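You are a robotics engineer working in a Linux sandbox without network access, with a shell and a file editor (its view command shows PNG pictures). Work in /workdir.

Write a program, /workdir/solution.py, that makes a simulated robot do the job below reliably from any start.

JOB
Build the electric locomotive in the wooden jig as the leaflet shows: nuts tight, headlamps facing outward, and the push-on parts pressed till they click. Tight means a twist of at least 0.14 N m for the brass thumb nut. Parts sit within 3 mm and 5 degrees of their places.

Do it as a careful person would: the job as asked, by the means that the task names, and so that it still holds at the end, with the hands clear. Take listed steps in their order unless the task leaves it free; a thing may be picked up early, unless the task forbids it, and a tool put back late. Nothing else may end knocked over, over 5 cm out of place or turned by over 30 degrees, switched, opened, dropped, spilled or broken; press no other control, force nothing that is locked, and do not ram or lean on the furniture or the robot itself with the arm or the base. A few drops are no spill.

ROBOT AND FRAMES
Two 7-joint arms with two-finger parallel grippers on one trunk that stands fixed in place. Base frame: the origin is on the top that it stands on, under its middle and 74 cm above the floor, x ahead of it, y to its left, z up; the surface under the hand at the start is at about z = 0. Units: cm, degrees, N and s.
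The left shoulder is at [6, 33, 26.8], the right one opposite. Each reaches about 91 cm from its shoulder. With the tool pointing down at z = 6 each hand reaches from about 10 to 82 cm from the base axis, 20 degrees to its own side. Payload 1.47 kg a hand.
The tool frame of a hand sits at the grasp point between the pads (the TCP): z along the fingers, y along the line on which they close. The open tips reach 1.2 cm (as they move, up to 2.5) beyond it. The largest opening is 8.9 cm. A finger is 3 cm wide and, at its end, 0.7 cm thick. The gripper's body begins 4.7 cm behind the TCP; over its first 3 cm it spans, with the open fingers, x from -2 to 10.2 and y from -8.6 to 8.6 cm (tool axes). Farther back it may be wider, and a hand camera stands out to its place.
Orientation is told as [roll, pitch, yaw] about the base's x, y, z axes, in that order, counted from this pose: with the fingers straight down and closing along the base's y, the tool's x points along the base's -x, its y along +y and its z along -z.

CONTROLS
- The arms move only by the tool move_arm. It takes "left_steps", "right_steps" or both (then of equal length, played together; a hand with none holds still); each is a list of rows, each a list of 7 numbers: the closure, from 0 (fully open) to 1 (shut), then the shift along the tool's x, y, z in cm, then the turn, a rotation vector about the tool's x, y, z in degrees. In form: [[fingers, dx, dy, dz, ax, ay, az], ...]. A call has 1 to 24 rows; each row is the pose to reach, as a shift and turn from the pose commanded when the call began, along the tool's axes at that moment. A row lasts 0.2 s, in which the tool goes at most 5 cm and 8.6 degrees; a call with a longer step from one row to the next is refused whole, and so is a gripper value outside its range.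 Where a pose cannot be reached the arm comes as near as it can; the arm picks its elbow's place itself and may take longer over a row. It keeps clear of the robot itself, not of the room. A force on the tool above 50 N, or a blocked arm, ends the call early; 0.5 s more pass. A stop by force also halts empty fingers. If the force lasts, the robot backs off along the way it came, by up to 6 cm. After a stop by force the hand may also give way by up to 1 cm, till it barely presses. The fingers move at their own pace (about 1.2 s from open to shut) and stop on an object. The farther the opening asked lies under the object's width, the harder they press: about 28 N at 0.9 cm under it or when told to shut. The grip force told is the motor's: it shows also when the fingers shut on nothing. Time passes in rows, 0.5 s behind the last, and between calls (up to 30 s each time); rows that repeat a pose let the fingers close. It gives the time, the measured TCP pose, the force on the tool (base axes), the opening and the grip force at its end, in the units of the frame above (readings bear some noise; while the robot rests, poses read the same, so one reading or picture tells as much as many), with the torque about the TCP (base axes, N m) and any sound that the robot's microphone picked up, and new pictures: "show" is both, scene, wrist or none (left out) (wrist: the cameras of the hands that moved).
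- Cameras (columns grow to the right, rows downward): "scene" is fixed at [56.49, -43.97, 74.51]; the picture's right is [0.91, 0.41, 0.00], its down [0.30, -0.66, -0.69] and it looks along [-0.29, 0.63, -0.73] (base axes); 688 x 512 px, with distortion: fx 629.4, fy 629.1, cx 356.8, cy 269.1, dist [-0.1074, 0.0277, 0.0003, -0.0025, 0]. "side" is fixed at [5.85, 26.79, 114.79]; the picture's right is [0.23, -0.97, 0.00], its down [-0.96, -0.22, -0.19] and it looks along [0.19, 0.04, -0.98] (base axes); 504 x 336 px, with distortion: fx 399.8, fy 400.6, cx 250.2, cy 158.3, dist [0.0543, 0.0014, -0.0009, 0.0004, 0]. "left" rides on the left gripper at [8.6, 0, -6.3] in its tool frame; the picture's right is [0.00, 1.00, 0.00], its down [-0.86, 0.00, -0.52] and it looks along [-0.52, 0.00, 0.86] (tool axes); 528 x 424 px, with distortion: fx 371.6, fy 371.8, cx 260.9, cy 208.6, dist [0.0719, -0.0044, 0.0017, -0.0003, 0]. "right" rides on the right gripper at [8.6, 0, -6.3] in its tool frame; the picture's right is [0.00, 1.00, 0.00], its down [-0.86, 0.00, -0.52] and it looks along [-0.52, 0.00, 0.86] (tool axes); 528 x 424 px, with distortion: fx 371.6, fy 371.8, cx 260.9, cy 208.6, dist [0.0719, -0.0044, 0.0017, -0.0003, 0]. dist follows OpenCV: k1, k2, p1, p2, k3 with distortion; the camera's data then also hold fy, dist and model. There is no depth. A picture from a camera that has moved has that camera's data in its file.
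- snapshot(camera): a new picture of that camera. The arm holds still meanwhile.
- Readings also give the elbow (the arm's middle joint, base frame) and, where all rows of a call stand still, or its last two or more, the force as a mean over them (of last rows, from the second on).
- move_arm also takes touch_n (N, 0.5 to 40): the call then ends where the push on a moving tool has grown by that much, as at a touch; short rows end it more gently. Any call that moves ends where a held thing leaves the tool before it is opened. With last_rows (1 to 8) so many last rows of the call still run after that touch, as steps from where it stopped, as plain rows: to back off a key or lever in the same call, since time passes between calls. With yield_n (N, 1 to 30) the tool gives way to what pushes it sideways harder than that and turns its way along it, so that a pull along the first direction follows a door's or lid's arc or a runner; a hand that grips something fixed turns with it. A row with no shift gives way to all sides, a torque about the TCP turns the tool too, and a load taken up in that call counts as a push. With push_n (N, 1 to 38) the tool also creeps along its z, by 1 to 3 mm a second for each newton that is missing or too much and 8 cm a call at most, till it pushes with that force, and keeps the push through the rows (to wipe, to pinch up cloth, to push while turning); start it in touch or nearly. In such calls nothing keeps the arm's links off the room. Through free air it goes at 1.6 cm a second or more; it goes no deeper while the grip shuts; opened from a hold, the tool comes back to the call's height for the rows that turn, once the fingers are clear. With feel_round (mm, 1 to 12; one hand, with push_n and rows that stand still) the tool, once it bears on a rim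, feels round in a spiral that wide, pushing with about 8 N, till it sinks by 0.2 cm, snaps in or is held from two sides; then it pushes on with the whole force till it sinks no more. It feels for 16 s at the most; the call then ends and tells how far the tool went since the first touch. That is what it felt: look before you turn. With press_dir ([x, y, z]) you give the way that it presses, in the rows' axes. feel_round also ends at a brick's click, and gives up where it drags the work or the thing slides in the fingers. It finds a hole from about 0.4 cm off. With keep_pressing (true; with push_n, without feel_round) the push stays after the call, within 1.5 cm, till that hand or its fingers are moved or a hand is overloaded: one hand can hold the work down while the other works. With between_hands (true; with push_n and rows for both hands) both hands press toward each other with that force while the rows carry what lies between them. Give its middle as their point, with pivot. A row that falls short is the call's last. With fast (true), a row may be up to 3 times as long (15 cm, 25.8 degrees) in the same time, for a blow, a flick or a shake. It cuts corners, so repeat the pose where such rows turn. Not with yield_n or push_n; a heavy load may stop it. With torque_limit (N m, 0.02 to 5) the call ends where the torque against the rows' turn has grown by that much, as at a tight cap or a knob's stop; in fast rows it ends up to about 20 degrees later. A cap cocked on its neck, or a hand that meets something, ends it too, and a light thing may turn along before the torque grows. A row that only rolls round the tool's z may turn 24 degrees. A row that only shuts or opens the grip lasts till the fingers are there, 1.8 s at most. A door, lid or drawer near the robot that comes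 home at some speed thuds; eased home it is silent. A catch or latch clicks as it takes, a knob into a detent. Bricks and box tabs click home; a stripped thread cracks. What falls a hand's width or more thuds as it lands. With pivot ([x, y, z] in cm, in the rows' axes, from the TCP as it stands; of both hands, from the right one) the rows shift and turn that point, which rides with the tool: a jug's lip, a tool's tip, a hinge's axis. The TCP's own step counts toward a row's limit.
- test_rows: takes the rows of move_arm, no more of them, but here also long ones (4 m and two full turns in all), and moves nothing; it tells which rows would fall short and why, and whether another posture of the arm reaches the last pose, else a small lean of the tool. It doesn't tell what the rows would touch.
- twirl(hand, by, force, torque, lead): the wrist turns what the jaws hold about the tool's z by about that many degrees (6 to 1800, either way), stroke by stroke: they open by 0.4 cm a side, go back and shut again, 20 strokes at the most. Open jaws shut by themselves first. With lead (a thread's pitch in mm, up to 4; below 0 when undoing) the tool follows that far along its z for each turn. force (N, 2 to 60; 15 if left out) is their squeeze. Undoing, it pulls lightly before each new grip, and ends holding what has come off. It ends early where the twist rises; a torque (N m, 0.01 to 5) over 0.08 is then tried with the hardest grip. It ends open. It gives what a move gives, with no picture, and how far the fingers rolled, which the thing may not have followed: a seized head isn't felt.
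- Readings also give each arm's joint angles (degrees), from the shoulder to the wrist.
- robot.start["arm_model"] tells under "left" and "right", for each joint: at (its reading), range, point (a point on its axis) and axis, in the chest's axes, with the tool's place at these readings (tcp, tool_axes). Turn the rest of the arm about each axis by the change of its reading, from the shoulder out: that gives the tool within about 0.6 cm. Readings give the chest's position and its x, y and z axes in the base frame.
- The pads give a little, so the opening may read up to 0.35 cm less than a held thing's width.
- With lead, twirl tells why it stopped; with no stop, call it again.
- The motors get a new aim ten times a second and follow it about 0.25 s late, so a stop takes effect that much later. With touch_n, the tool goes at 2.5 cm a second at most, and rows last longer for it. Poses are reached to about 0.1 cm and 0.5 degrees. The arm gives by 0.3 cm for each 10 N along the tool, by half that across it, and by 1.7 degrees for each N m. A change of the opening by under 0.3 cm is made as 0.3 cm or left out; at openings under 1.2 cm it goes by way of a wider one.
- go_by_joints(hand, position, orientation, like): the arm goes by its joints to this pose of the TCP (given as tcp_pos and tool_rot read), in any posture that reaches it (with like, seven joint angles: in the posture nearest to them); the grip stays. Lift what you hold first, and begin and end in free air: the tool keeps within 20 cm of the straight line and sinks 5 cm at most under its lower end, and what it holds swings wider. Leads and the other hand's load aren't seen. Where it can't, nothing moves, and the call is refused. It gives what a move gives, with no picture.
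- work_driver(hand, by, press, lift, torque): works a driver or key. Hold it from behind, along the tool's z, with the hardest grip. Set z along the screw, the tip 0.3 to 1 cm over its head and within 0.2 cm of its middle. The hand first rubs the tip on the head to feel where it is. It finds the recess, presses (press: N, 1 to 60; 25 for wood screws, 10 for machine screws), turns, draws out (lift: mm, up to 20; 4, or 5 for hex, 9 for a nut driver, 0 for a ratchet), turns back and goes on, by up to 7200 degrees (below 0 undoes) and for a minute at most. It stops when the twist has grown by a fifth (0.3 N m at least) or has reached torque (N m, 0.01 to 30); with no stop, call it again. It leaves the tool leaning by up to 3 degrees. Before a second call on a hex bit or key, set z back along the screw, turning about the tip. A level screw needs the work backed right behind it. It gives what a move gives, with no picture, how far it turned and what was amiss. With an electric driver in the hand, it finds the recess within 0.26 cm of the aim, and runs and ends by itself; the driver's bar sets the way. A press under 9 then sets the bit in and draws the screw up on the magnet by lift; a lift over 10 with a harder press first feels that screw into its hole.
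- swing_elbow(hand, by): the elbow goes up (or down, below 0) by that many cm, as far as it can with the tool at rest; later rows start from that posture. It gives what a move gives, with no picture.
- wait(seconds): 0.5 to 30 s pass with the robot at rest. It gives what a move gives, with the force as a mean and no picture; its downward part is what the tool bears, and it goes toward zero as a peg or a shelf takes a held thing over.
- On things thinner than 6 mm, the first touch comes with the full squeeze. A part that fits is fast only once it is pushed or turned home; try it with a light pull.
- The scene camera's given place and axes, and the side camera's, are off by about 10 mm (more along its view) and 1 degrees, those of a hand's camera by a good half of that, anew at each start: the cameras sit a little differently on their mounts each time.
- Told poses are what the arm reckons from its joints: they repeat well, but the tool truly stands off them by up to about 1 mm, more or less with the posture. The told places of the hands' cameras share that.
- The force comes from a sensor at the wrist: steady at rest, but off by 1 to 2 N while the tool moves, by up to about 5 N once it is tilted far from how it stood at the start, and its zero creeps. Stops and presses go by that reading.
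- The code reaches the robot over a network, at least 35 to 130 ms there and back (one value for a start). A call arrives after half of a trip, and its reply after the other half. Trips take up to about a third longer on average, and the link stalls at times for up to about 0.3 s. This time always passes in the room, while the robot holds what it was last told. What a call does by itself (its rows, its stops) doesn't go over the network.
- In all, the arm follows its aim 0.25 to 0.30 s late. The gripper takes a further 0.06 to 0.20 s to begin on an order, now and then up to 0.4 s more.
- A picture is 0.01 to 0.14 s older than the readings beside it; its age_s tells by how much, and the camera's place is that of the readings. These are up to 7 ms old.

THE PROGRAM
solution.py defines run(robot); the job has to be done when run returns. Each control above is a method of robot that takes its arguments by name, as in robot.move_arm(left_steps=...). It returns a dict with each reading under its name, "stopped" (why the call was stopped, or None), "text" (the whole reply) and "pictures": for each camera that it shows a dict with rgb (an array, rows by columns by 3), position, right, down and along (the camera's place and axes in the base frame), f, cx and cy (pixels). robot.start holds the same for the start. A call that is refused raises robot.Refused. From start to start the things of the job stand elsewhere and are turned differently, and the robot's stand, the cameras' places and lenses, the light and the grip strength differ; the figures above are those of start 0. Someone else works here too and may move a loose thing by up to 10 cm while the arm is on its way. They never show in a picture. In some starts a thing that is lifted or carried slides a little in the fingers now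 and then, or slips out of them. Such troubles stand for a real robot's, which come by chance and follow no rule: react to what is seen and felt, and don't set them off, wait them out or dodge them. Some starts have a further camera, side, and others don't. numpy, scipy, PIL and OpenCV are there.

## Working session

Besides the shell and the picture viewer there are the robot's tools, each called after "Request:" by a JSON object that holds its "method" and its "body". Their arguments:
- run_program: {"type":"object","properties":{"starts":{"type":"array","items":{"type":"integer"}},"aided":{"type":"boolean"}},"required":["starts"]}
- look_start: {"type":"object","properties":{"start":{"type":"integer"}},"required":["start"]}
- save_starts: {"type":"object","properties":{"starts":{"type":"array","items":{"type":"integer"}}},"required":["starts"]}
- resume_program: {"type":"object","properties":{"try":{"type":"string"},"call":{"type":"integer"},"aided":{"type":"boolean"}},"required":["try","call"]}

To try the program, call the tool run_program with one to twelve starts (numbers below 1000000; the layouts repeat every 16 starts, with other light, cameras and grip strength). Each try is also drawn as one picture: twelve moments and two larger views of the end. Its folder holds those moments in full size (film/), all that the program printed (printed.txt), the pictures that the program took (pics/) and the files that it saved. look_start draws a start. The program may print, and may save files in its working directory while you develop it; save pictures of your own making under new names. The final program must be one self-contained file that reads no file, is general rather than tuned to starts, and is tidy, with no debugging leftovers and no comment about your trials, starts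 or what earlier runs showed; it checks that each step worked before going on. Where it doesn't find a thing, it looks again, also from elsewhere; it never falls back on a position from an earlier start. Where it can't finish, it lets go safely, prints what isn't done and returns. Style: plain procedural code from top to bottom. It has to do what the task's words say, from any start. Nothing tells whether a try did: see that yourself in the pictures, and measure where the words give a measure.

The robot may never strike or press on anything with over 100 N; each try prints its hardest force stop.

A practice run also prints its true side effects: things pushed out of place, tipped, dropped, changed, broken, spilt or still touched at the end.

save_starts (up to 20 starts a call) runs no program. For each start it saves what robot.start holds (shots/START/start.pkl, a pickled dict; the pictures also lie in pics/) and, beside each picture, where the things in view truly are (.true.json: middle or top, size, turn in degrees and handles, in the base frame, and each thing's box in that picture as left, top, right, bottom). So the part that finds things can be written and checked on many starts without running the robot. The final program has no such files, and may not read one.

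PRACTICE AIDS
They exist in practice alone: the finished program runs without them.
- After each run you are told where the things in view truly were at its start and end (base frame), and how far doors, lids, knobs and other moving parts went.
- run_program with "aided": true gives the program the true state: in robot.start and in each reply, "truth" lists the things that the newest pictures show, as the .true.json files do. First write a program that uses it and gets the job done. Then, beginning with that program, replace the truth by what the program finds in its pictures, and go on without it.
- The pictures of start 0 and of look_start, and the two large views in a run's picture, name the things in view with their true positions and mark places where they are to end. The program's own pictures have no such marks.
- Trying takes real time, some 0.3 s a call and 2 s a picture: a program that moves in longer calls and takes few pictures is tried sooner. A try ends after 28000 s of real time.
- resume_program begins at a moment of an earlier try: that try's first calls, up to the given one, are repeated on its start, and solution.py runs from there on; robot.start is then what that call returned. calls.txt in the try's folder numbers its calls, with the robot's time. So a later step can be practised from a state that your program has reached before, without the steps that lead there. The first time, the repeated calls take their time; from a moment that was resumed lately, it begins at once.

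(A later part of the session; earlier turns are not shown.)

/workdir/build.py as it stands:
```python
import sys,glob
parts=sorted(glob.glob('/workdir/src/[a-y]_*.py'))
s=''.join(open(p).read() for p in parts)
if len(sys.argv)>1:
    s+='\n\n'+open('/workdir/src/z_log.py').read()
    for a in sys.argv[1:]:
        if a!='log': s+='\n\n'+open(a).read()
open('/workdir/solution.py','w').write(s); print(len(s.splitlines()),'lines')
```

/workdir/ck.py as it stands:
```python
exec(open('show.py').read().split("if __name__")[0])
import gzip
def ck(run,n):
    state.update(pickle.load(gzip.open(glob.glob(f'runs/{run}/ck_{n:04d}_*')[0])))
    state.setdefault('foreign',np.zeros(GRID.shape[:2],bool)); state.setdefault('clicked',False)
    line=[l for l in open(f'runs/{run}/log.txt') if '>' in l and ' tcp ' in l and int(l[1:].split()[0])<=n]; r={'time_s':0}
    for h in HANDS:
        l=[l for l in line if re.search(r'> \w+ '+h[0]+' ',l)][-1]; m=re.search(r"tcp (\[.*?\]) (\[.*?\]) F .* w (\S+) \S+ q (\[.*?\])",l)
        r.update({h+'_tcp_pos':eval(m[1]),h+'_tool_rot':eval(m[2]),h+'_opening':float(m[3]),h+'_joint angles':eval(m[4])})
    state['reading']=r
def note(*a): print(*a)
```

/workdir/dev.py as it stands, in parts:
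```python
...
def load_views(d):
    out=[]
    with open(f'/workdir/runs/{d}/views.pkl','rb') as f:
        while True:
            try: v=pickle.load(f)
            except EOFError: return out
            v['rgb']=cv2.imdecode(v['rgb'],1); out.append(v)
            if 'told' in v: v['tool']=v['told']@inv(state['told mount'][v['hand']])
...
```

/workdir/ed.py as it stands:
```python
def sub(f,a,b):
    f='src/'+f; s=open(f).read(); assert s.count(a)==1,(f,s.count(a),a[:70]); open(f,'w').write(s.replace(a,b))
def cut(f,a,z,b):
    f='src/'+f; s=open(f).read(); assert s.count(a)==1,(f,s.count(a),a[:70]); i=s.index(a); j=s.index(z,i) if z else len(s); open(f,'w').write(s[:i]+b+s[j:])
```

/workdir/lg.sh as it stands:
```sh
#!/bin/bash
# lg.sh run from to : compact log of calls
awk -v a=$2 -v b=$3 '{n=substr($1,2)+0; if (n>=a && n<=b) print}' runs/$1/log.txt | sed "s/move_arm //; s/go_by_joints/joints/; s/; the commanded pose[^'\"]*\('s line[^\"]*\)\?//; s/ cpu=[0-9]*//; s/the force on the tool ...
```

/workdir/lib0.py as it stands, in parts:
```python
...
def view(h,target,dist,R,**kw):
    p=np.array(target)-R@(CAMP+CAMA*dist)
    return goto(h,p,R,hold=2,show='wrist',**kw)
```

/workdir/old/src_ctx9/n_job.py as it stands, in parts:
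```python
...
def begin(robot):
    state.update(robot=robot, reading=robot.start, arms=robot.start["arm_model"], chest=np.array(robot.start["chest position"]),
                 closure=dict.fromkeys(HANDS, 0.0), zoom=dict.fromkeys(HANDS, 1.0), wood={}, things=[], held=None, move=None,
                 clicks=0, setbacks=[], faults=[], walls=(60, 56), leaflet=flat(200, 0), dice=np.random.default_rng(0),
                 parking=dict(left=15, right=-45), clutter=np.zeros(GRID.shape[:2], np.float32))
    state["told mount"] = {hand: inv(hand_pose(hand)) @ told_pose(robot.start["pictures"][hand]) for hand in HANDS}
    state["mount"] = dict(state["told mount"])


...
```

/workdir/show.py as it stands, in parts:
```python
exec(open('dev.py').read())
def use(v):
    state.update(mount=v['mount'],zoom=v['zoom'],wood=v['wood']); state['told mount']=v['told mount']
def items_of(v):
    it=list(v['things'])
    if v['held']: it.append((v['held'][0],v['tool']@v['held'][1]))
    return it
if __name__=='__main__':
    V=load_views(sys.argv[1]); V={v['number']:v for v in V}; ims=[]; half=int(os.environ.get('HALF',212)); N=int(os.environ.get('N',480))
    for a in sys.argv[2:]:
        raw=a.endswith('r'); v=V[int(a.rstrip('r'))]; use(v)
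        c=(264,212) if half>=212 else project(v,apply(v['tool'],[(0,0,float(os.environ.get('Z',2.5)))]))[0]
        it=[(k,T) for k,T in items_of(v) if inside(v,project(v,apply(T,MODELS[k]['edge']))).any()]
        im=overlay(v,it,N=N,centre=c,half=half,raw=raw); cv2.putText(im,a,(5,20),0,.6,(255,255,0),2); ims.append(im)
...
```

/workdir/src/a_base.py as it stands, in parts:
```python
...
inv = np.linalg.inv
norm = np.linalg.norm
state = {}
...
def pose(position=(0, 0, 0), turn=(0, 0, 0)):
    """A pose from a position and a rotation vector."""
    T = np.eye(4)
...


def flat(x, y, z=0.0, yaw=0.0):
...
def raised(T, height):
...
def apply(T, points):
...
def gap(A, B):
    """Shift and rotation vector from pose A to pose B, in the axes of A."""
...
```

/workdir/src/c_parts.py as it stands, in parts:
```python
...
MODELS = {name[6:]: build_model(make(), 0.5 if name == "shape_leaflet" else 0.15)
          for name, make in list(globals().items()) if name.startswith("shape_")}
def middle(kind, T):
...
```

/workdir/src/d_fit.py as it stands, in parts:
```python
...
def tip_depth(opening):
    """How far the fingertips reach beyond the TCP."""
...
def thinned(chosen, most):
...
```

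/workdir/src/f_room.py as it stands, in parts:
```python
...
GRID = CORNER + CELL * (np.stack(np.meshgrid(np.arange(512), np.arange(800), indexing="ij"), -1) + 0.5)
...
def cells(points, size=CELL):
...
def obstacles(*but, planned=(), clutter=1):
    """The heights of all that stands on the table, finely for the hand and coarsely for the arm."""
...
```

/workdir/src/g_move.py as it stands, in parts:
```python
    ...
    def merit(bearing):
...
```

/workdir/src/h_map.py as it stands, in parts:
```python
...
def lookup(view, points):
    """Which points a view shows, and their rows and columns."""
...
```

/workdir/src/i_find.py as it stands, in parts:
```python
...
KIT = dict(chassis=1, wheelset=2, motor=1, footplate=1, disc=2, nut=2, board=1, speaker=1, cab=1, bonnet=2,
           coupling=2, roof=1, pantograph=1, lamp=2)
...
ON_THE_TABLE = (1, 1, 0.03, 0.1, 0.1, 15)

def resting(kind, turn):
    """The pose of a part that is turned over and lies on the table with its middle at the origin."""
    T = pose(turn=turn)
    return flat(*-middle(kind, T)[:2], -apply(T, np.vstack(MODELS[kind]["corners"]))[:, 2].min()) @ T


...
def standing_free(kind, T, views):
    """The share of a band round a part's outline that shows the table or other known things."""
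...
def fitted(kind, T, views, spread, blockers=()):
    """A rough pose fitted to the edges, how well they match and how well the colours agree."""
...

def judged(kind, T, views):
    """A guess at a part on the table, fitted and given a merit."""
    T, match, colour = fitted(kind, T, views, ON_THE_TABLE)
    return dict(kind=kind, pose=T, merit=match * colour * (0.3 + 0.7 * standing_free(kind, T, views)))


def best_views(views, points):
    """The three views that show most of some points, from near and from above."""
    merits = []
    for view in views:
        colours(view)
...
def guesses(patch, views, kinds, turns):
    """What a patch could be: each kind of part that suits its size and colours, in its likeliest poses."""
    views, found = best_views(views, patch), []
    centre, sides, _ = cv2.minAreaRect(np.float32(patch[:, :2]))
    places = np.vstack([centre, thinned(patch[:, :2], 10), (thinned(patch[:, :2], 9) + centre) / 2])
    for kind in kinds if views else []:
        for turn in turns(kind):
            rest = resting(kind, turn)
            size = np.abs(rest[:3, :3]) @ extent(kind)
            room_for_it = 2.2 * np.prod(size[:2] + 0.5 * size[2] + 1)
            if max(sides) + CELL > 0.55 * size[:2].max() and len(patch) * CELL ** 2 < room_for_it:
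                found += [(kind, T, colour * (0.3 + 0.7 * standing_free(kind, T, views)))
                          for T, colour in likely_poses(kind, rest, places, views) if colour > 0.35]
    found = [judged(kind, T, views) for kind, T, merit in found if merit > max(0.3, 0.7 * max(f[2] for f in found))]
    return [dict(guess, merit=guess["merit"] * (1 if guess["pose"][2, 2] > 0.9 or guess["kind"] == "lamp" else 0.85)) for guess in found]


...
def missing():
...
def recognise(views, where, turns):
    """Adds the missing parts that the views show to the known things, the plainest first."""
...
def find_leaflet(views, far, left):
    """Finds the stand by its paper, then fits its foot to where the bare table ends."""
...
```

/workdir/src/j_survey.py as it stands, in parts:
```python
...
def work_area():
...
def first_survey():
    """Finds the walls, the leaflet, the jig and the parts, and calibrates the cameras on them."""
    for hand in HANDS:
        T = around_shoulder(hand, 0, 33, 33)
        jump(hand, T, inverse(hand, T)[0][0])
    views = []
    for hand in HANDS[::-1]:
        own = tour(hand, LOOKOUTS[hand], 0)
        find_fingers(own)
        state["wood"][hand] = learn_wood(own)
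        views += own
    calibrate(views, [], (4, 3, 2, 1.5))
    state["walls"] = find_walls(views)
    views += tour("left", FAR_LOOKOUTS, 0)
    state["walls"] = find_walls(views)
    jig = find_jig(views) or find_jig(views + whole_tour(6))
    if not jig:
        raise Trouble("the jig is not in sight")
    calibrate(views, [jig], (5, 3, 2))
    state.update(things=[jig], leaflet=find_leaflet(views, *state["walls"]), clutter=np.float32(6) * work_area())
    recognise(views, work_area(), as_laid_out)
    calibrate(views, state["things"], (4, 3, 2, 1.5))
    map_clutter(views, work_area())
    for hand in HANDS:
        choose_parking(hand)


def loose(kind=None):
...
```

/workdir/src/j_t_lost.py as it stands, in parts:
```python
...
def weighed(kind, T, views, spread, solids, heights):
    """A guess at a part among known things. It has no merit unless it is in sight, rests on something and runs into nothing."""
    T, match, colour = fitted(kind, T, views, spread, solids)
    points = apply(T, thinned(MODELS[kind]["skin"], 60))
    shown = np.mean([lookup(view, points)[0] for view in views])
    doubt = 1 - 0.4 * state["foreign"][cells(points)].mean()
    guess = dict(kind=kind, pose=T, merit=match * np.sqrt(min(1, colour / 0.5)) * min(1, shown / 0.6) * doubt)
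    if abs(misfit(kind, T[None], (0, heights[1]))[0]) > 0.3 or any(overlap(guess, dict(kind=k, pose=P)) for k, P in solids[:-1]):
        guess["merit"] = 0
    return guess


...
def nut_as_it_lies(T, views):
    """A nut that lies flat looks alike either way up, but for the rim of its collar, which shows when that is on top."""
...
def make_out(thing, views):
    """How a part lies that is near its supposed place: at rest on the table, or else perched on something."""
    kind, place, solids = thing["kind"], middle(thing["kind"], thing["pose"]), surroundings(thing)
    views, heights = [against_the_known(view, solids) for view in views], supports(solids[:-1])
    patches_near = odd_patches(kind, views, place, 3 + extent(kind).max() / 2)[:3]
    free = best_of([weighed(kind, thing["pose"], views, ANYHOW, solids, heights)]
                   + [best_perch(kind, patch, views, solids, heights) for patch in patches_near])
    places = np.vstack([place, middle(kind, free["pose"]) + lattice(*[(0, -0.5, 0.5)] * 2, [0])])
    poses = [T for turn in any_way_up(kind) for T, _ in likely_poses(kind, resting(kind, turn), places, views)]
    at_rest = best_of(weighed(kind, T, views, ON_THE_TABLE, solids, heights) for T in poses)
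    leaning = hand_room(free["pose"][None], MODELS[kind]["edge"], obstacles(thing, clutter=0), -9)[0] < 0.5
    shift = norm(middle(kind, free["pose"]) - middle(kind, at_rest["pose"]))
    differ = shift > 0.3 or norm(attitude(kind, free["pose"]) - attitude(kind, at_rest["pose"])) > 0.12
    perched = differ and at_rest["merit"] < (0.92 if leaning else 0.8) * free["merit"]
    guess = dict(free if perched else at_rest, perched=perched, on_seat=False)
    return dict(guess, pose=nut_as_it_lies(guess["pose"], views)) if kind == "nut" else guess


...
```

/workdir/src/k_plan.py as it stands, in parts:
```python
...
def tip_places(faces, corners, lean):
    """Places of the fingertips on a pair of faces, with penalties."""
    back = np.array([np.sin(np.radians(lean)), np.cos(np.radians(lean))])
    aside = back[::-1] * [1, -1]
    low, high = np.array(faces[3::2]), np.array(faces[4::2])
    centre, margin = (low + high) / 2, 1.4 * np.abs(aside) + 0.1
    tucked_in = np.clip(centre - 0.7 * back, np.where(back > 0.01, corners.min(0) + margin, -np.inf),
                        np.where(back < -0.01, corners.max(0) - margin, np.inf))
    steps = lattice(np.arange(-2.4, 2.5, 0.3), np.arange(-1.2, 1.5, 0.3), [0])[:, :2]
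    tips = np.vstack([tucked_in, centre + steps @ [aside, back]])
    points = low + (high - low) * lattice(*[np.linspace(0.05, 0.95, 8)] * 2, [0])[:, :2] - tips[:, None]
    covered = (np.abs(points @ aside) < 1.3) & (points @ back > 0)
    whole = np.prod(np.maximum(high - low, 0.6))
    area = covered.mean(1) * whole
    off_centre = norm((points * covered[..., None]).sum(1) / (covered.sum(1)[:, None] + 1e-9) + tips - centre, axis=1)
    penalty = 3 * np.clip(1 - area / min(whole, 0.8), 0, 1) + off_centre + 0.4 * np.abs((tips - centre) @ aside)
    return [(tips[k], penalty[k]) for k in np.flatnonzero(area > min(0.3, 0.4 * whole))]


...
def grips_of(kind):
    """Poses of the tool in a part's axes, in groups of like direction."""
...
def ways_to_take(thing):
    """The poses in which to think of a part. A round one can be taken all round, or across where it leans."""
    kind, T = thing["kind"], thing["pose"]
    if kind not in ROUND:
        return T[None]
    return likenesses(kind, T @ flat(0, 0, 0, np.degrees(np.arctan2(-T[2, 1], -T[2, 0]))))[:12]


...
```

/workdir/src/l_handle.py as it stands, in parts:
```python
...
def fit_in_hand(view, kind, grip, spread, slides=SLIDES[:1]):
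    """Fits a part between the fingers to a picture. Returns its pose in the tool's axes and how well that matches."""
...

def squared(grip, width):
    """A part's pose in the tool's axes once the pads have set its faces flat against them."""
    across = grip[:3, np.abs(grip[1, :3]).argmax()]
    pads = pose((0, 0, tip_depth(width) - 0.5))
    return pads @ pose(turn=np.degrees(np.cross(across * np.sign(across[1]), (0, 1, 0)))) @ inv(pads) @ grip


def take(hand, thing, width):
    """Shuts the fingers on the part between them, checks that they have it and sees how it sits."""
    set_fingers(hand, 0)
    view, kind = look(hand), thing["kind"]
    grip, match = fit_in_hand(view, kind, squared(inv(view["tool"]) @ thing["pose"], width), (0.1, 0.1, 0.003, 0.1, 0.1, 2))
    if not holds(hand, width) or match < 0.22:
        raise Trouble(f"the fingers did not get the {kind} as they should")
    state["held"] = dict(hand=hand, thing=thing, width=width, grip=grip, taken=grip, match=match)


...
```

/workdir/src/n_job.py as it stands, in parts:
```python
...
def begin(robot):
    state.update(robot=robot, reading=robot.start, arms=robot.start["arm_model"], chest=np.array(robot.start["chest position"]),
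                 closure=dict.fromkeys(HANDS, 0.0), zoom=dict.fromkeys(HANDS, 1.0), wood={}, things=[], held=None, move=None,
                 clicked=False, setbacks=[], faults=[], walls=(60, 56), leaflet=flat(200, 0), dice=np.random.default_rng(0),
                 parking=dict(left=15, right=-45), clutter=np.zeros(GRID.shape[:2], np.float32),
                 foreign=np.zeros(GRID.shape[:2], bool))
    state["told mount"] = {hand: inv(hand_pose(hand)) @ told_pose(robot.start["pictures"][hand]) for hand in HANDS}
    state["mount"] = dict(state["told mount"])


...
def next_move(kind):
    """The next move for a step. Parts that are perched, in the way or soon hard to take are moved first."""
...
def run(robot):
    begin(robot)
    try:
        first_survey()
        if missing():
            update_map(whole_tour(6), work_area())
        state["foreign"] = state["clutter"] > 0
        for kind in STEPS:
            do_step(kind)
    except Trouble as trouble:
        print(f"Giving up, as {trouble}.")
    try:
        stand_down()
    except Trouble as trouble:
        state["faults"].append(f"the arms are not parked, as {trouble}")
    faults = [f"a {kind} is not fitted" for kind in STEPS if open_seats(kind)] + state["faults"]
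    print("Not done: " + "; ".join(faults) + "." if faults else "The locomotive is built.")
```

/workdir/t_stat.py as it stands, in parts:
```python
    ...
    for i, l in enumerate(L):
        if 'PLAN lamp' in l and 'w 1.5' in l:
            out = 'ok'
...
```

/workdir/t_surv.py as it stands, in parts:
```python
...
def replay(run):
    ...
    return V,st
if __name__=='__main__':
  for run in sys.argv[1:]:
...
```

View /workdir/v/a.png

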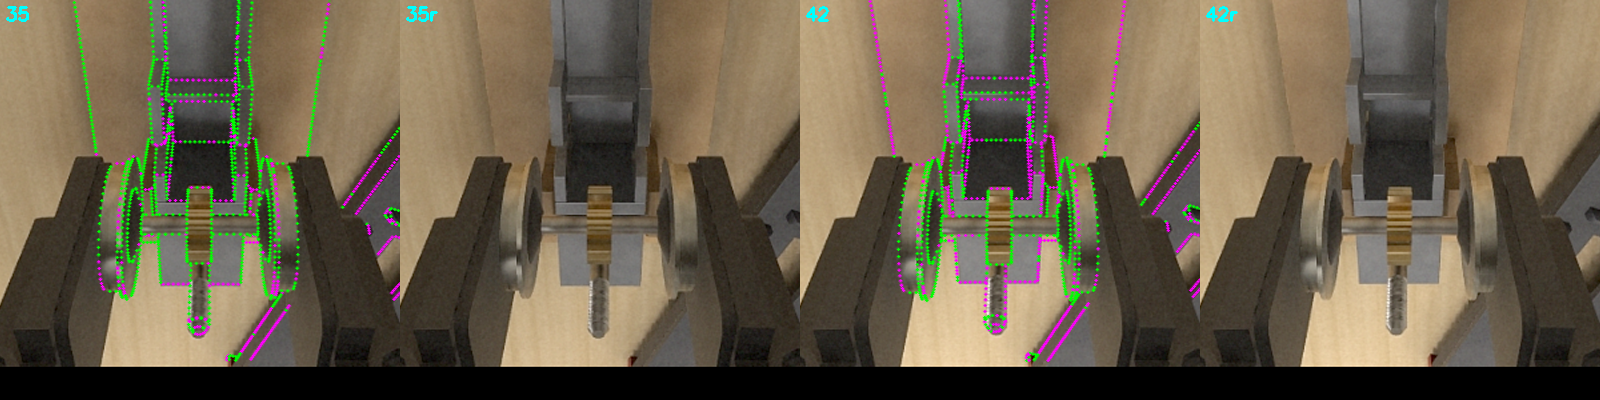

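```bash
cd /workdir && cp -r src old/src_ctx11a && cat ed.py && cat > e1.py <<'EOF'
from ed import *
sub('i_find', '''def judged(kind, T, views):
    """A guess at a part on the table, fitted and given a merit."""
    T, match, colour = fitted(kind, T, views, ON_THE_TABLE)
    return dict(kind=kind, pose=T, merit=match * colour * (0.3 + 0.7 * standing_free(kind, T, views)))
''', '''def judged(kind, T, views):
    """A guess at a part on the table, fitted and given a merit."""
    T, match, colour = fitted(kind, T, views, ON_THE_TABLE)
    return dict(kind=kind, pose=T, merit=match * colour * (0.3 + 0.7 * standing_free(kind, T, views)))


def credit(kind, T):
    """What is left of a guess's merit at a place where something may stand that is not of this kit."""
    return 1 - 0.6 * state["foreign"][cells(apply(T, thinned(MODELS[kind]["skin"], 60)))].mean()
''')
sub('i_find', '''    return [dict(guess, merit=guess["merit"] * (1 if guess["pose"][2, 2] > 0.9 or guess["kind"] == "lamp" else 0.85)) for guess in found]
''', '''    for guess in found:
        kind, T = guess["kind"], guess["pose"]
        guess["merit"] *= credit(kind, T) * (1 if T[2, 2] > 0.9 or kind == "lamp" else 0.85)
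    return found
''')
sub('j_t_lost', '''    points = apply(T, thinned(MODELS[kind]["skin"], 60))
    shown = np.mean([lookup(view, points)[0] for view in views])
    doubt = 1 - 0.4 * state["foreign"][cells(points)].mean()
    guess = dict(kind=kind, pose=T, merit=match * np.sqrt(min(1, colour / 0.5)) * min(1, shown / 0.6) * doubt)
''', '''    shown = np.mean([lookup(view, apply(T, thinned(MODELS[kind]["skin"], 60)))[0] for view in views])
    guess = dict(kind=kind, pose=T, merit=match * np.sqrt(min(1, colour / 0.5)) * min(1, shown / 0.6) * credit(kind, T))
''')
sub('j_t_lost', '''    guess = dict(free if perched else at_rest, perched=perched, on_seat=False)
    return dict(guess, pose=nut_as_it_lies(guess["pose"], views)) if kind == "nut" else guess
''', '''    T = free["pose"] if perched else on_the_ground(kind, at_rest["pose"])
    return dict(pose=nut_as_it_lies(T, views) if kind == "nut" else T, merit=(free if perched else at_rest)["merit"],
                perched=perched, on_seat=False)
''')
sub('i_find', '''def resting(kind, turn):
    """The pose of a part that is turned over and lies on the table with its middle at the origin."""
    T = pose(turn=turn)
    return flat(*-middle(kind, T)[:2], -apply(T, np.vstack(MODELS[kind]["corners"]))[:, 2].min()) @ T
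''', '''def on_the_ground(kind, T):
    return raised(T, -apply(T, np.vstack(MODELS[kind]["corners"]))[:, 2].min())


def resting(kind, turn):
    """The pose of a part that is turned over and lies on the table with its middle at the origin."""
    T = pose(turn=turn)
    return on_the_ground(kind, flat(*-middle(kind, T)[:2]) @ T)
''')
sub('j_survey', '''    state.update(things=[jig], leaflet=find_leaflet(views, *state["walls"]), clutter=np.float32(6) * work_area())
''', '''    state.update(things=[jig], leaflet=find_leaflet(views, *state["walls"]), clutter=np.float32(6) * work_area(),
                 foreign=np.interp(norm(GRID - jig["pose"][:2, 3], axis=-1), (45, 70), (0, 1)))
''')
sub('n_job', '''        state["foreign"] = state["clutter"] > 0
''', '''        state["foreign"] *= obstacles()[0][..., 0] > 0
''')
sub('n_job', '''clutter=np.zeros(GRID.shape[:2], np.float32),
                 foreign=np.zeros(GRID.shape[:2], bool))''', '''clutter=np.zeros(GRID.shape[:2], np.float32))''')
sub('k_plan', '''    return [(tips[k], penalty[k]) for k in np.flatnonzero(area > min(0.3, 0.4 * whole))]
''', '''    small_and_flat = 0 < np.prod(high - low) < 0.3
    return [(tips[k], penalty[k]) for k in np.flatnonzero(area > min(0.3, (0.65 if small_and_flat else 0.4) * whole))]
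''')
EOF
python e1.py && cat > t1.py <<'EOF'
exec(open('dev.py').read()); exec(open('ck.py').read().split("\n",1)[1])
def centred(kind, grip, opening):
    points = apply(grip, MODELS[kind]["edge"])
    between = points[(np.abs(points[:, 0]) < 1.5) & (points[:, 2] < tip_depth(opening)), 1]
    return flat(0, -(between.min() + between.max()) / 2) @ grip
res=[]
for run in sys.argv[1:]:
    L=open(f'runs/{run}/log.txt').read()
    V={v['number']:v for v in load_views(run)}
    for n,kind,m,w in re.findall(r'view (\d+) \w+ take .*\n.*took (\w+) (\S+) .* w (\S+)',L):
        v=V[int(n)]; use(v); w=float(w)
        if w<0.3: continue
        state['held']=None; state['things']=[dict(kind=k,pose=T,seat=0) for k,T in v['built']]
        T=min((T for k,T in v['things'] if k==kind),key=lambda T:norm(T[:3,3]-v['tool'][:3,3]))
        G=squared(inv(v['tool'])@T,w); C=centred(kind,G,w)
        a=fit_in_hand(v,kind,G,(0.1,0.1,0.003,0.1,0.1,2)); b=fit_in_hand(v,kind,C,(0.1,0.1,0.003,0.1,0.1,2))
        res.append((a[1],b[1]))
        if abs(a[1]-b[1])>0.08 or min(a[1],b[1])<0.33: print(run[4:],n,kind,m,round(a[1],2),round(b[1],2),'shift',round(C[1,3]-G[1,3],2),round(a[0][1,3]-G[1,3],2),round(b[0][1,3]-G[1,3],2))
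print(len(res),np.mean(res,0))
EOF
python t1.py 024_start24 024_start25 024_start26 024_start27 & python t1.py 024_start28 024_start29 024_start30 024_start31; wait
```

```text
def sub(f,a,b):
    f='src/'+f; s=open(f).read(); assert s.count(a)==1,(f,s.count(a),a[:70]); open(f,'w').write(s.replace(a,b))
def cut(f,a,z,b):
    f='src/'+f; s=open(f).read(); assert s.count(a)==1,(f,s.count(a),a[:70]); i=s.index(a); j=s.index(z,i) if z else len(s); open(f,'w').write(s[:i]+b+s[j:])
coupling [0.33, 0.36, 0.4, 0.41, 0.5, 0.51] 0.68 far [33, 36, 36]
cab [0.45, 0.45, 0.48, 0.49, 0.51, 0.55] 0.615 far [37, 38, 38]
bonnet [0.49, 0.5, 0.52, 0.52, 0.52, 0.55] 0.645 far [46, 46, 46]
chassis [0.54, 0.57, 0.59, 0.59, 0.59, 0.6] 0.61 far [22, 36, 36]
lamp [0.44, 0.47, 0.48, 0.5, 0.51, 0.51] 0.545 far [49, 49, 50]
motor [0.26, 0.39, 0.42, 0.44, 0.46, 0.46] 0.505 far [41, 45, 45]
roof [0.47, 0.57, 0.58, 0.6, 0.61, 0.61] 0.65 far [45, 45, 76]
nut [0.25, 0.36, 0.38, 0.39, 0.48, 0.5] 0.635 far [42, 43, 43]
footplate [0.39, 0.47, 0.52, 0.53, 0.57, 0.6] 0.61 far [20, 28, 28]
pantograph [0.31, 0.32, 0.33, 0.36, 0.39, 0.42] 0.445 far [40, 49, 49]
speaker [0.38, 0.46, 0.46, 0.5, 0.51, 0.51] 0.565 far [33, 33, 33]
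wheelset [0.18, 0.26, 0.32, 0.34, 0.34, 0.34] 0.44 far [28, 28, 28]
disc [0.26, 0.33, 0.4, 0.41, 0.42, 0.42] 0.57 far [41, 47, 47]
board [0.26, 0.31, 0.32, 0.37, 0.47, 0.5] 0.535 far [30, 37, 37]
coupling [0.33, 0.36, 0.4, 0.41, 0.5, 0.51] 0.68 far [33, 36, 36]
cab [0.45, 0.45, 0.48, 0.49, 0.51, 0.55] 0.615 far [37, 38, 38]
bonnet [0.49, 0.5, 0.52, 0.52, 0.52, 0.55] 0.645 far [46, 46, 46]
chassis [0.54, 0.57, 0.59, 0.59, 0.59, 0.6] 0.61 far [22, 36, 36]
lamp [0.44, 0.47, 0.48, 0.5, 0.51, 0.51] 0.545 far [49, 49, 50]
motor [0.26, 0.39, 0.42, 0.44, 0.46, 0.46] 0.505 far [41, 45, 45]
roof [0.47, 0.57, 0.58, 0.6, 0.61, 0.61] 0.65 far [45, 45, 76]
nut [0.25, 0.36, 0.38, 0.39, 0.48, 0.5] 0.635 far [42, 43, 43]
footplate [0.39, 0.47, 0.52, 0.53, 0.57, 0.6] 0.61 far [20, 28, 28]
pantograph [0.31, 0.32, 0.33, 0.36, 0.39, 0.42] 0.445 far [40, 49, 49]
speaker [0.38, 0.46, 0.46, 0.5, 0.51, 0.51] 0.565 far [33, 33, 33]
wheelset [0.18, 0.26, 0.32, 0.34, 0.34, 0.34] 0.44 far [28, 28, 28]
disc [0.26, 0.33, 0.4, 0.41, 0.42, 0.42] 0.57 far [41, 47, 47]
board [0.26, 0.31, 0.32, 0.37, 0.47, 0.5] 0.535 far [30, 37, 37]Traceback (most recent call last):
  File "/workdir/e1.py", line 2, in <module>
    sub('i_find', '''def judged(kind, T, views):
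    ~~~^^^^^^^^^^^^^^^^^^^^^^^^^^^^^^^^^^^^^^^^^
        """A guess at a part on the table, fitted and given a merit."""
        ^^^^^^^^^^^^^^^^^^^^^^^^^^^^^^^^^^^^^^^^^^^^^^^^^^^^^^^^^^^^^^^
    ...<10 lines>...
        return 1 - 0.6 * state["foreign"][cells(apply(T, thinned(MODELS[kind]["skin"], 60)))].mean()
        ^^^^^^^^^^^^^^^^^^^^^^^^^^^^^^^^^^^^^^^^^^^^^^^^^^^^^^^^^^^^^^^^^^^^^^^^^^^^^^^^^^^^^^^^^^^^
    ''')
    ^^^^
  File "/workdir/ed.py", line 2, in sub
    f='src/'+f; s=open(f).read(); assert s.count(a)==1,(f,s.count(a),a[:70]); open(f,'w').write(s.replace(a,b))
                  ~~~~^^^
FileNotFoundError: [Errno 2] No such file or directory: 'src/i_find'
```

```bash
cd /workdir && sed -i "s/^sub('\([a-z_]*\)'/sub('\1.py'/" e1.py && python e1.py && cat > t1.py <<'EOF'
exec(open('dev.py').read()); exec(open('ck.py').read().split("\n",1)[1])
def centred(kind, grip, opening):
    points = apply(grip, MODELS[kind]["edge"])
    between = points[(np.abs(points[:, 0]) < 1.5) & (points[:, 2] < tip_depth(opening)), 1]
    return flat(0, -(between.min() + between.max()) / 2) @ grip
res=[]
for run in sys.argv[1:]:
    L=open(f'runs/{run}/log.txt').read()
    V={v['number']:v for v in load_views(run)}
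    for n,kind,m,w in re.findall(r'view (\d+) \w+ take .*\n.*took (\w+) (\S+) .* w (\S+)',L):
        v=V[int(n)]; use(v); w=float(w)
        if w<0.3: continue
        state['held']=None; state['things']=[dict(kind=k,pose=T,seat=0) for k,T in v['built']]
        T=min((T for k,T in v['things'] if k==kind),key=lambda T:norm(T[:3,3]-v['tool'][:3,3]))
        G=squared(inv(v['tool'])@T,w); C=centred(kind,G,w)
        a=fit_in_hand(v,kind,G,(0.1,0.1,0.003,0.1,0.1,2)); b=fit_in_hand(v,kind,C,(0.1,0.1,0.003,0.1,0.1,2))
        res.append((a[1],b[1]))
        if abs(a[1]-b[1])>0.08 or min(a[1],b[1])<0.33: print(run[4:],n,kind,m,round(a[1],2),round(b[1],2),'shift',round(C[1,3]-G[1,3],2),round(a[0][1,3]-G[1,3],2),round(b[0][1,3]-G[1,3],2))
print(len(res),np.mean(res,0))
EOF
(python t1.py 024_start24 024_start25 024_start26 024_start27 & python t1.py 024_start28 024_start29 024_start30 024_start31; wait) 2>&1 | tail -30
```

```text
Traceback (most recent call last):
  File "/workdir/t1.py", line 11, in <module>
    v=V[int(n)]; use(v); w=float(w)
                 ^^^
NameError: name 'use' is not defined
Traceback (most recent call last):
  File "/workdir/t1.py", line 11, in <module>
    v=V[int(n)]; use(v); w=float(w)
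                 ^^^
NameError: name 'use' is not defined
```

```bash
cd /workdir && sed -i "1s/.*/exec(open('ck.py').read())/" t1.py && (python t1.py 024_start24 024_start25 024_start26 024_start27 & python t1.py 024_start28 024_start29 024_start30 024_start31; wait) 2>&1 | tail -30
```

```text
start28 73 board 0.54 0.55 0.69 shift -0.13 -0.11 -0.14
start28 149 lamp 0.46 0.46 0.63 shift -0.19 -0.02 -0.17
start28 169 lamp 0.53 0.55 0.45 shift -0.19 -0.02 -0.15
start29 15 chassis 0.2 0.2 0.53 shift -0.14 -0.07 -0.14
start29 25 wheelset 0.25 0.25 0.65 shift -0.22 -0.01 -0.22
start29 39 wheelset 0.23 0.23 0.73 shift -0.19 -0.0 -0.18
start29 135 pantograph 0.48 0.48 0.58 shift 0.09 0.0 0.08
start29 157 lamp 0.54 0.7 0.84 shift 0.17 0.16 0.17
start30 34 motor 0.4 0.4 0.64 shift 0.26 0.05 0.27
start30 80 speaker 0.41 0.41 0.78 shift 0.2 0.04 0.2
start30 126 lamp 0.34 0.34 0.62 shift 0.12 -0.03 0.13
start30 137 lamp 0.39 0.4 0.65 shift 0.16 0.04 0.15
start31 25 wheelset 0.51 0.51 0.81 shift -0.13 0.0 -0.11
start31 140 lamp 0.55 0.55 0.68 shift -0.11 0.01 -0.1
126 [0.66 0.69]
start24 20 wheelset 0.46 0.45 0.7 shift -0.17 -0.13 -0.17
start24 69 board 0.33 0.33 0.66 shift -0.19 -0.0 -0.19
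start24 132 pantograph 0.47 0.47 0.66 shift -0.12 -0.02 -0.09
start25 152 pantograph 0.54 0.54 0.65 shift 0.1 -0.0 0.1
start25 157 lamp 0.5 0.5 0.69 shift 0.13 -0.02 0.09
start27 41 footplate 0.3 0.3 0.29 shift 0.1 -0.02 0.13
130 [0.71 0.72]
```

```bash
cd /workdir && cat > e1.py <<'EOF'
from ed import *
cut('l_handle.py', 'def squared(grip, width):', 'def take(', '''def squared(kind, grip, width):
    """A part's pose in the tool's axes once the pads have set its faces flat against them and centred it."""
    across = grip[:3, np.abs(grip[1, :3]).argmax()]
    pads = pose((0, 0, tip_depth(width) - 0.5))
    grip = pads @ pose(turn=np.degrees(np.cross(across * np.sign(across[1]), (0, 1, 0)))) @ inv(pads) @ grip
    x, y, z = apply(grip, MODELS[kind]["edge"]).T
    between = y[(np.abs(x) < 1.5) & (np.abs(y) < width / 2 + 0.4) & (z < tip_depth(width))]
    near, far = between.min(initial=0), between.max(initial=0)
    return flat(0, -(near + far) / 2) @ grip if abs(far - near - width) < 0.12 else grip


''')
sub('l_handle.py', '''    grip, match = fit_in_hand(view, kind, squared(inv(view["tool"]) @ thing["pose"], width), (0.1, 0.1, 0.003, 0.1, 0.1, 2))
''', '''    expected = squared(kind, inv(view["tool"]) @ thing["pose"], width)
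    grip, match = fit_in_hand(view, kind, expected, (0.1, 0.1, 0.003, 0.1, 0.1, 2))
''')
EOF
python e1.py && cat > t1.py <<'EOF'
exec(open('ck.py').read())
# geometric check over all planned grips: does centring undo a 2 mm offset?
for kind in KIT:
    G=grips_of(kind); G=G[::max(1,len(G)//150)]; err=[]
    for g in G:
        P=inv(g['tool']); a=squared(kind,P,g['width']); b=squared(kind,flat(0,0.2)@P,g['width'])
        err.append((abs(a[1,3]-b[1,3]), abs(gap(P,a)[:3]).max() if abs(gap(P,a)[3:]).max()<1 else 0))
    err=np.array(err); print(kind,len(grips_of(kind)),'uncentred',(err[:,0]>0.05).mean().round(2),'worst own shift',err[:,1].max().round(2))
EOF
python t1.py; cat > t2.py <<'EOF'
exec(open('ck.py').read())
def describe(run,n):
    ck(run,n)
    for t in loose('lamp'): t['pose']=on_the_ground('lamp',t['pose']) if t.get('astray') else t['pose']
    m=next_move('lamp'); G=m['grip']; w=m['width']; T=m['start']@G
    loc=apply(inv(G),[(0.7,0,1.4)])
    print(run,n,'cost',round(m['cost'],1),'tilt',round(np.degrees(np.arcsin(T[2,0]))),'w',w,'x',loc[0,0].round(2),'depth',(tip_depth(w)-loc[0,2]).round(2),'z',m['start'][2,3].round(2),'goal up',m['goal'][2,2].round(1))
for f in sorted(glob.glob('runs/02[24]_*/log.txt')):
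    for n in re.findall(r'\[(\d+) t.*PLAN lamp.* w 1.5 ',open(f).read()):
        if glob.glob(f[:-7]+f'ck_{int(n):04d}_lamp*') and f[5:8]=='024': describe(f.split('/')[1],int(n))
EOF
timeout 550 python t2.py
```

```text
chassis 9032 uncentred 0.0 worst own shift 0.0
wheelset 13866 uncentred 0.0 worst own shift 0.0
motor 9190 uncentred 0.0 worst own shift 0.0
footplate 6186 uncentred 0.01 worst own shift 0.0
disc 3814 uncentred 0.0 worst own shift 0.0
nut 3554 uncentred 0.0 worst own shift 0.0
board 14898 uncentred 0.01 worst own shift 0.0
speaker 3586 uncentred 0.0 worst own shift 0.0
cab 25500 uncentred 0.0 worst own shift 0.0
bonnet 22894 uncentred 0.0 worst own shift 0.0
coupling 9016 uncentred 0.0 worst own shift 0.0
roof 8316 uncentred 0.0 worst own shift 0.0
pantograph 8550 uncentred 0.0 worst own shift 0.0
lamp 11244 uncentred 0.0 worst own shift 0.02
024_start24 825 cost 19.1 tilt -15 w 2.0 x -0.38 depth 0.12 z 0.65 goal up 0.0
024_start24 903 cost 9.7 tilt 60 w 1.5 x -0.87 depth 0.19 z 0.65 goal up 1.0
024_start25 943 cost 16.9 tilt 0 w 1.5 x 0.0 depth 0.3 z 0.6 goal up -0.0
024_start25 1003 cost 21.4 tilt -30 w 1.5 x 0.9 depth 0.3 z 0.6 goal up -0.0
024_start26 990 cost 9.7 tilt 60 w 1.5 x -0.87 depth 0.19 z 0.65 goal up 1.0
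024_start26 995 cost 17.7 tilt 0 w 1.5 x -0.9 depth 0.3 z 0.65 goal up 0.0
024_start26 1013 cost 9.5 tilt 60 w 1.5 x -0.87 depth 0.19 z 0.65 goal up 1.0
024_start26 1110 cost 18.9 tilt 0 w 1.5 x 0.0 depth 0.3 z 0.64 goal up -0.0
024_start26 1130 cost 9.5 tilt 60 w 1.5 x -0.87 depth 0.19 z 0.65 goal up 1.0
024_start27 850 cost 17.2 tilt 0 w 1.5 x 0.3 depth 0.3 z 0.64 goal up -0.0
024_start27 891 cost 11.7 tilt 60 w 1.5 x -0.87 depth 0.19 z 0.65 goal up 1.0
024_start27 915 cost 11.7 tilt 60 w 1.5 x -0.87 depth 0.19 z 0.65 goal up 1.0
024_start27 986 cost 18.0 tilt 0 w 1.5 x 0.0 depth 0.3 z 0.65 goal up 0.0
024_start27 1013 cost 10.2 tilt 60 w 1.5 x -0.87 depth 0.19 z 0.65 goal up 1.0
024_start28 857 cost 16.0 tilt 0 w 1.5 x 0.0 depth 0.3 z 0.65 goal up -0.0
024_start28 878 cost 9.2 tilt 60 w 1.5 x -0.87 depth 0.19 z 0.65 goal up 1.0
024_start28 936 cost 16.7 tilt 0 w 1.5 x -0.0 depth 0.3 z 0.65 goal up 0.0
024_start28 956 cost 9.8 tilt 60 w 1.5 x -0.87 depth 0.19 z 0.65 goal up 1.0
024_start28 1000 cost 16.9 tilt 0 w 1.5 x -0.0 depth 0.3 z 0.65 goal up 0.0
024_start28 1027 cost 10.2 tilt 60 w 1.5 x -0.87 depth 0.19 z 0.65 goal up 1.0
024_start29 864 cost 17.3 tilt 0 w 1.5 x 0.0 depth 0.3 z 0.65 goal up 0.0
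024_start29 882 cost 10.6 tilt 60 w 1.5 x -0.87 depth 0.19 z 0.65 goal up 1.0
024_start29 936 cost 19.3 tilt 0 w 1.5 x -0.9 depth 0.3 z 0.64 goal up 0.0
024_start29 957 cost 9.3 tilt 60 w 1.5 x -0.87 depth 0.19 z 0.65 goal up 1.0
024_start30 778 cost 11.0 tilt 60 w 1.5 x -0.87 depth 0.19 z 0.65 goal up 1.0
024_start30 835 cost 16.8 tilt 0 w 1.5 x -0.0 depth 0.3 z 0.65 goal up -0.0
024_start30 852 cost 10.0 tilt 60 w 1.5 x -0.87 depth 0.19 z 0.65 goal up 1.0
024_start31 796 cost 11.4 tilt 60 w 1.5 x -0.87 depth 0.19 z 0.65 goal up 1.0
024_start31 857 cost 17.7 tilt 0 w 1.5 x -0.0 depth 0.3 z 0.65 goal up 0.0
024_start31 876 cost 17.7 tilt 0 w 1.5 x -0.0 depth 0.3 z 0.65 goal up 0.0
```

```bash
cd /workdir && cat > e1.py <<'EOF'
from ed import *
sub('j_t_lost.py', '''    T = free["pose"] if perched else on_the_ground(kind, at_rest["pose"])
    return dict(pose=nut_as_it_lies(T, views) if kind == "nut" else T, merit=(free if perched else at_rest)["merit"],
                perched=perched, on_seat=False)
''', '''    guess = dict(free if perched else at_rest, perched=perched, on_seat=False)
    return dict(guess, pose=nut_as_it_lies(guess["pose"], views)) if kind == "nut" else guess
''')
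sub('k_plan.py', '''    """The poses in which to think of a part. A round one can be taken all round, or across where it leans."""
    kind, T = thing["kind"], thing["pose"]
''', '''    """The poses in which to think of a part on the table. A round one can be taken all round, or across where it leans."""
    kind, T = thing["kind"], on_the_ground(thing["kind"], thing["pose"])
''')
EOF
python e1.py; sed -i "s/'w 1.5' in l/sys.argv[1] in l/" t_stat.py; python t_stat.py "w 2.0"; sed -i "/on_the_ground/d; s/and f\[5:8\]=='024'/and f[5:16] in ('024_start24','024_start25')/" t2.py; python t2.py
cat > t1.py <<'EOF'
exec(open('t_surv.py').read().split("if __name__")[0])
for run in sys.argv[1:]:
    V,st=replay(run); J=state['things'][0]['pose']; state['foreign']=np.interp(norm(GRID - J[:2, 3], axis=-1), (45, 70), (0, 1))
    recognise(V,work_area(),as_laid_out)
    odd=[(t['kind'],t['pose'][:2,3].round(),round(t['merit'],2)) for t in state['things'] if not any(u['kind']==t['kind'] and norm(middle(t['kind'],u['pose'])-middle(t['kind'],t['pose']))<1 for u in st['things'])]
    print(run,missing(),odd,flush=True)
EOF
(python t1.py 024_start27 024_start24 024_start25 022_start12 & python t1.py 024_start26 024_start30 022_start11 022_start8; wait) 2>&1 | tail
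```

```text
019_start20/ [799 tilt -40 up 0.0  True 0.63 [  the fingers did not get the lamp as the
019_start20/ [855 tilt -40 up 0.0  True 0.65 [  the fingers did not get the lamp as the
019_start20/ [914 tilt -40 up 0.0  True 0.6 [   the fingers did not get the lamp as the
019_start20/ [973 tilt -40 up -0.0  True 0.68 [  the fingers did not get the lamp as the
019_start20/ [1029 tilt -40 up 0.0  True 0.65 [  the fingers did not get the lamp as the
024_start24/ [882 tilt -15 up 0.0  True 0.56 [ took  0.51 w 1.99
024_start24 825 cost 19.1 tilt -15 w 2.0 x -0.38 depth 0.12 z 0.65 goal up 0.0
024_start24 903 cost 9.7 tilt 60 w 1.5 x -0.87 depth 0.19 z 0.65 goal up 1.0
024_start25 943 cost 10.3 tilt 60 w 1.5 x -0.87 depth 0.19 z 0.65 goal up 1.0
024_start25 1003 cost 20.9 tilt -40 w 1.5 x 0.9 depth 0.3 z 0.65 goal up -0.0
024_start27 [] [('roof', array([ 51., -26.]), np.float64(0.42))]
024_start26 [] []
024_start24 [] []
024_start30 [] []
024_start25 [] []
022_start11 [] []
022_start12 [] []
022_start8 [] []
```

```bash
cd /workdir && W=175 ./lg.sh 019_start20 799 814 | tail -12; W=175 ./lg.sh 019_start20 855 868 | tail -5; W=175 ./lg.sh 024_start24 882 903 | grep -v view | cut -c1-150
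```

```text
[803 t=1551] relocate lamp True 0.63 [ 0.12 -0. -0.07 0. -1.33 0. ]
[804 t=1553] > r (2,[0.62,0,0,0,0,0,0]) tcp [17.43,-20.95,18.14] [0,-5.1,-113.3] F [-0.1,-0.5,0.1]  w 3.4 0  
[805 t=1553] TROUBLE joints was refused: it found no way there; nothing moved
[806 t=1554] > r (1,[0.62,-0.28,0.15,1.8,0.51,-5.39,0.68]) tcp [17.4,-21.44,16.34] [-0.5,-10.4,-114] F [-0.9,-0.2,-0.4]  w 3.4 0.1  
[807 t=1555] > r (1,[0.62,-0.26,0.07,1.85,0.16,-5.49,0.44]) tcp [17.16,-22.03,14.61] [-0.4,-16.1,-114.6] F [-0.3,0,0.1]  w 3.4 0.1  
[808 t=1556] > r (1,[0.62,-0.21,0.08,1.97,0.22,-5.19,0.14]) tcp [16.91,-22.71,12.76] [-0.6,-21.2,-114.4] F [-0.4,0.1,-0.1]  w 3.4 0  
[809 t=1556] > r (1,[0.62,-0.32,0.01,2,0.08,-5.46,0.47]) tcp [16.51,-23.6,11.04] [-0.5,-26.5,-115.3] F [-0.4,-0.1,0.5]  w 3.4 0.1  
[810 t=1557] > r (1,[0.62,-0.35,-0.05,2.11,-0.36,-5.52,-0.31]) tcp [15.89,-24.74,9.23] [-0.3,-32.3,-114.7] F [-0.5,-0.1,0.2]  w 3.4 0  
[811 t=1558] > r (1,[0.62,-0.32,-0.09,2.03,-0.11,-5.05,0.12]) tcp [15.17,-25.92,7.74] [-0.4,-37,-114.7] F [-0.3,-0.1,0.2]  w 3.4 0  
[812 t=1558] > r (1,[0.62,-0.11,0,1.12,-0.37,-3,0.04]) tcp [15.13,-26.26,7.39] [-0.1,-38.5,-114.9] F [-0.2,0.1,0.3]  w 3.4 0.1  
[813 t=1560] > r (15,[0.62,2.45,-0.1,3.77,-0.2,-1.5,-0.12]) {'touch_n': 3} tcp [15.11,-26.27,7.27] [-0.1,-38.5,-114.9] F [-0.1,0.2,0.3]  w 3.4 0  
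[814 t=1561] > r (2,[1,0,0,0,0,0,0]) tcp [15.11,-26.27,7.27] [-0.1,-38.5,-114.9] F [-0.4,0.2,0.1]  w 0 22.5  
[864 t=1623] > r (1,[0.62,-0.28,0.04,1.93,0.46,-5.48,0.38]) tcp [16.87,-22.77,12.76] [-0.9,-21,-114.6] F [-0.5,0.2,-0.1]  w 3.37 0.1  
[865 t=1624] > r (1,[0.62,-0.26,0.01,1.99,-0.46,-5.59,0.03]) tcp [16.5,-23.56,10.98] [-0.5,-26.8,-114.3] F [-0.2,0.7,0.3]  w 3.37 0.1  
[866 t=1625] > r (1,[0.62,-0.39,-0.07,2.09,-0.14,-5.17,0.15]) tcp [15.81,-24.79,9.3] [-0.3,-32,-114.3] F [-0.1,-0.1,-0.4]  w 3.37 0.1  
[867 t=1626] > r (1,[0.62,-0.23,-0.07,2.06,-0.27,-5.33,-0.09]) tcp [15.25,-25.9,7.7] [0,-37.4,-114.6] F [-0.3,-0.3,0.3]  w 3.37 0.1  
[868 t=1626] > r (1,[0.62,-0.17,-0.09,1.12,-0.38,-2.6,-0.48]) tcp [15.01,-26.18,7.25] [0,-38.5,-114.1] F [-0.4,-0.2,0.1]  w 3.37 0.1  
[882 t=1896] shift right 0.61 [-0.02 -0.05 -0.14]
[882 t=1896] sight_assembly bonnet 0.77 [ 0.02 -0.01 0. -0. -0. 0.04]
[882 t=1896] SITS_WELL lamp 0.77 [ 0.03 -0. 0.01 -0.12 -0.29 0.65]
[882 t=1896] PLAN lamp left 19.1 False [ 23.1 -27.07 0.65] [ 30.3 -23.73 0.65] w 2 tilt -15 up 0
[883 t=1905] > joints r tcp [42.83,-32.53,33.95] [-0.9,-0.5,113.1] F [0.1,-0.2,1]  w 5.96 0.1  
[884 t=1907] > joints r tcp [25.02,-52.15,50.03] [-0.2,0,134.7] F [0.4,-0.4,0.9]  w 5.96 0  
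[885 t=1910] > joints l tcp [48.62,36.88,41.29] [1,-1.1,-152.5] F [-0.8,0.4,-1.3]  w 6.01 0.1  
[886 t=1911] > joints l tcp [51.54,2.2,27.13] [1.3,-3.4,-169.7] F [-0.5,0.4,-1.3]  w 6.01 0.1  
[887 t=1914] > joints l tcp [24.44,-25.9,9.09] [0,-5.1,174.4] F [-0.6,0.2,-1.2]  w 6.01 0.1  
[888 t=1916] > l (2,[0.44,0,0,0,0,0,0]) tcp [24.3,-25.96,9.07] [-0.1,-5.1,174.4] F [-0.8,0.6,-1.4]  w 5 0.1  
[890 t=1917] relocate lamp True 0.56 [-0.02 -0. -0. 0. -0.18 0. ]
[891 t=1919] > l (2,[0.62,0,0,0,0,0,0]) tcp [24.33,-25.95,9.07] [-0.1,-5.1,174.4] F [-0.7,0.5,-1.4]  w 3.4 0  
[892 t=1920] > joints l tcp [23.55,-26.1,6.87] [-0.1,-14.8,174.4] F [-0.4,0.3,-1.3]  w 3.4 0.2  
[893 t=1923] > l (14,[0.62,0.98,0.02,3.9,-0,-0,0]) {'touch_n': 3} tcp [23.44,-26.13,2.82] [-0.1,-14.9,174.4] F [-0.7,0.3,-1.3]  w 3.4 0  
[894 t=1925] > l (2,[1,0,0,0,0,0,0]) tcp [23.44,-26.14,2.86] [-0.1,-14.9,174.4] F [-0.8,0.1,-0.8]  w 1.99 28  
[896 t=1926] took lamp 0.51 [0.03 0.05 0. ] [ 0. 0. -1.02] w 1.99
[897 t=1927] > l (3,[1,-0.51,-0,-1.93,0,0,-0]) tcp [23.41,-26.1,4.81] [-0.1,-14.8,174.4] F [-0.8,0.4,-1.5]  w 1.99 27.5  
[898 t=1929] > joints l tcp [31.31,-23.36,5.33] [-0.4,-15,130.1] F [-0.9,0.2,-1.4]  w 1.99 27.9  
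[900 t=1930] grip lamp 0.54 [-0.04 0.01 0. ] [-0. 0.68 0.29] w 1.99
[901 t=1934] > l (18,[1,0.88,0.01,3.37,-0.16,0.75,0.16]) {'touch_n': 2} tcp [31.24,-23.32,2.84] [-0.2,-14.4,130.2] F [-0.6,0,-0.6]  w 1.99 27.9  ["sto
[902 t=1936] > l (2,[0.62,0,0,0,0,0,0]) tcp [31.24,-23.32,2.84] [-0.2,-14.4,130.2] F [-0.6,0.2,-1.3]  w 3.32 0  
[903 t=1937] > l (5,[0.62,-0.99,-0.01,-3.87,-0,-0,-0]) tcp [31.28,-23.33,6.85] [-0.2,-14.4,130.2] F [-0.7,0.4,-1.4]  w 3.32 0  
[903 t=1937] PLAN lamp left 9.7 False [ 30.3 -23.73 0.65] [ 31.16 -23.16 0. ] w 1.5 tilt 60 up 0
```

```bash
cd /workdir && head -30 t_mock.py | cut -c1-200; python build.py log && (timeout 500 python t_mock.py 3 | tail -3 | cut -c1-200 & timeout 500 python t_mock.py 9 | tail -3 | cut -c1-200; wait)
```

```text
exec(open('t_plan.py').read().split("if __name__")[0])
class Mock:
    class Refused(Exception): pass
    def __init__(s):
        s.T={h:parking(h) for h in HANDS}; s.q={h:inverse(h,s.T[h])[0][0] for h in HANDS}; s.w=dict.fromkeys(HANDS,WIDEST); s.n=0; s.top=0
    def r(s,**k):
        s.n+=1; o=dict(stopped=None,time_s=0); o.update(k)
        for h in HANDS: o.update({h+'_tcp_pos':s.T[h][:3,3],h+'_tool_rot':Rotation.from_matrix(s.T[h][:3,:3]@DOWN).as_euler('xyz',degrees=True),h+'_opening':s.w[h],h+'_joint angles':s.q[h]})
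        return o
    def go_by_joints(s,hand,position,orientation,like):
        T=pose(position); T[:3,:3]=Rotation.from_euler('xyz',orientation,degrees=True).as_matrix()@DOWN; s.T[hand]=T; s.q[hand]=np.array(like)
        if abs(like[2])>45 or abs(like[4])>100: print('  ODD',hand,np.round(like),T[:3,3],np.degrees(np.arcsin(T[2,0])).round(),state['move']['thing']['kind'],sys._getframe(5).f_code.co_name,sys._getf
        if state['held']: s.top=max(s.top,T[2,3])
        return s.r()
    def move_arm(s,**k):
        h='left' if 'left_steps' in k else 'right'; row=k[h+'_steps'][-1]; assert len(k[h+'_steps'])<=24
        D=pose(row[1:4],row[4:]); s.T[h]=s.T[h]@D; stop=None
        if state['held'] and k.get('touch_n')==2.0: s.T[h]=raised(s.T[h],1.0); stop='touch'
        if norm(row[1:])>0:
            q,st=inverse(h,s.T[h],s.q[h]); s.q[h]=q[0]
            if not np.isfinite(st[0]): print('  UNREACH',h,s.T[h][:3,3],q[0].round(),sys._getframe(3).f_code.co_name)
        s.w[h]=(1-row[0])*WIDEST if row[0]<1 else state['move']['width']
        return s.r(heard='snap' if k.get('push_n',0)>=18 else None,stopped=stop)
    def wait(s,seconds): return s.r()
    def twirl(s,**k): return s.r(stopped='torque')
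def look(hand): return dict(tool=hand_pose(hand),opening=opening_of(hand))
def relocate(*a): return True
def fit_in_hand(view,kind,grip,*a): return grip,.8
def check_grip(): return None,True
def sight_assembly(*a): return True
2667 lines
3 calls 572 top 26 [] 198
9 calls 584 top 26 [] 219
```

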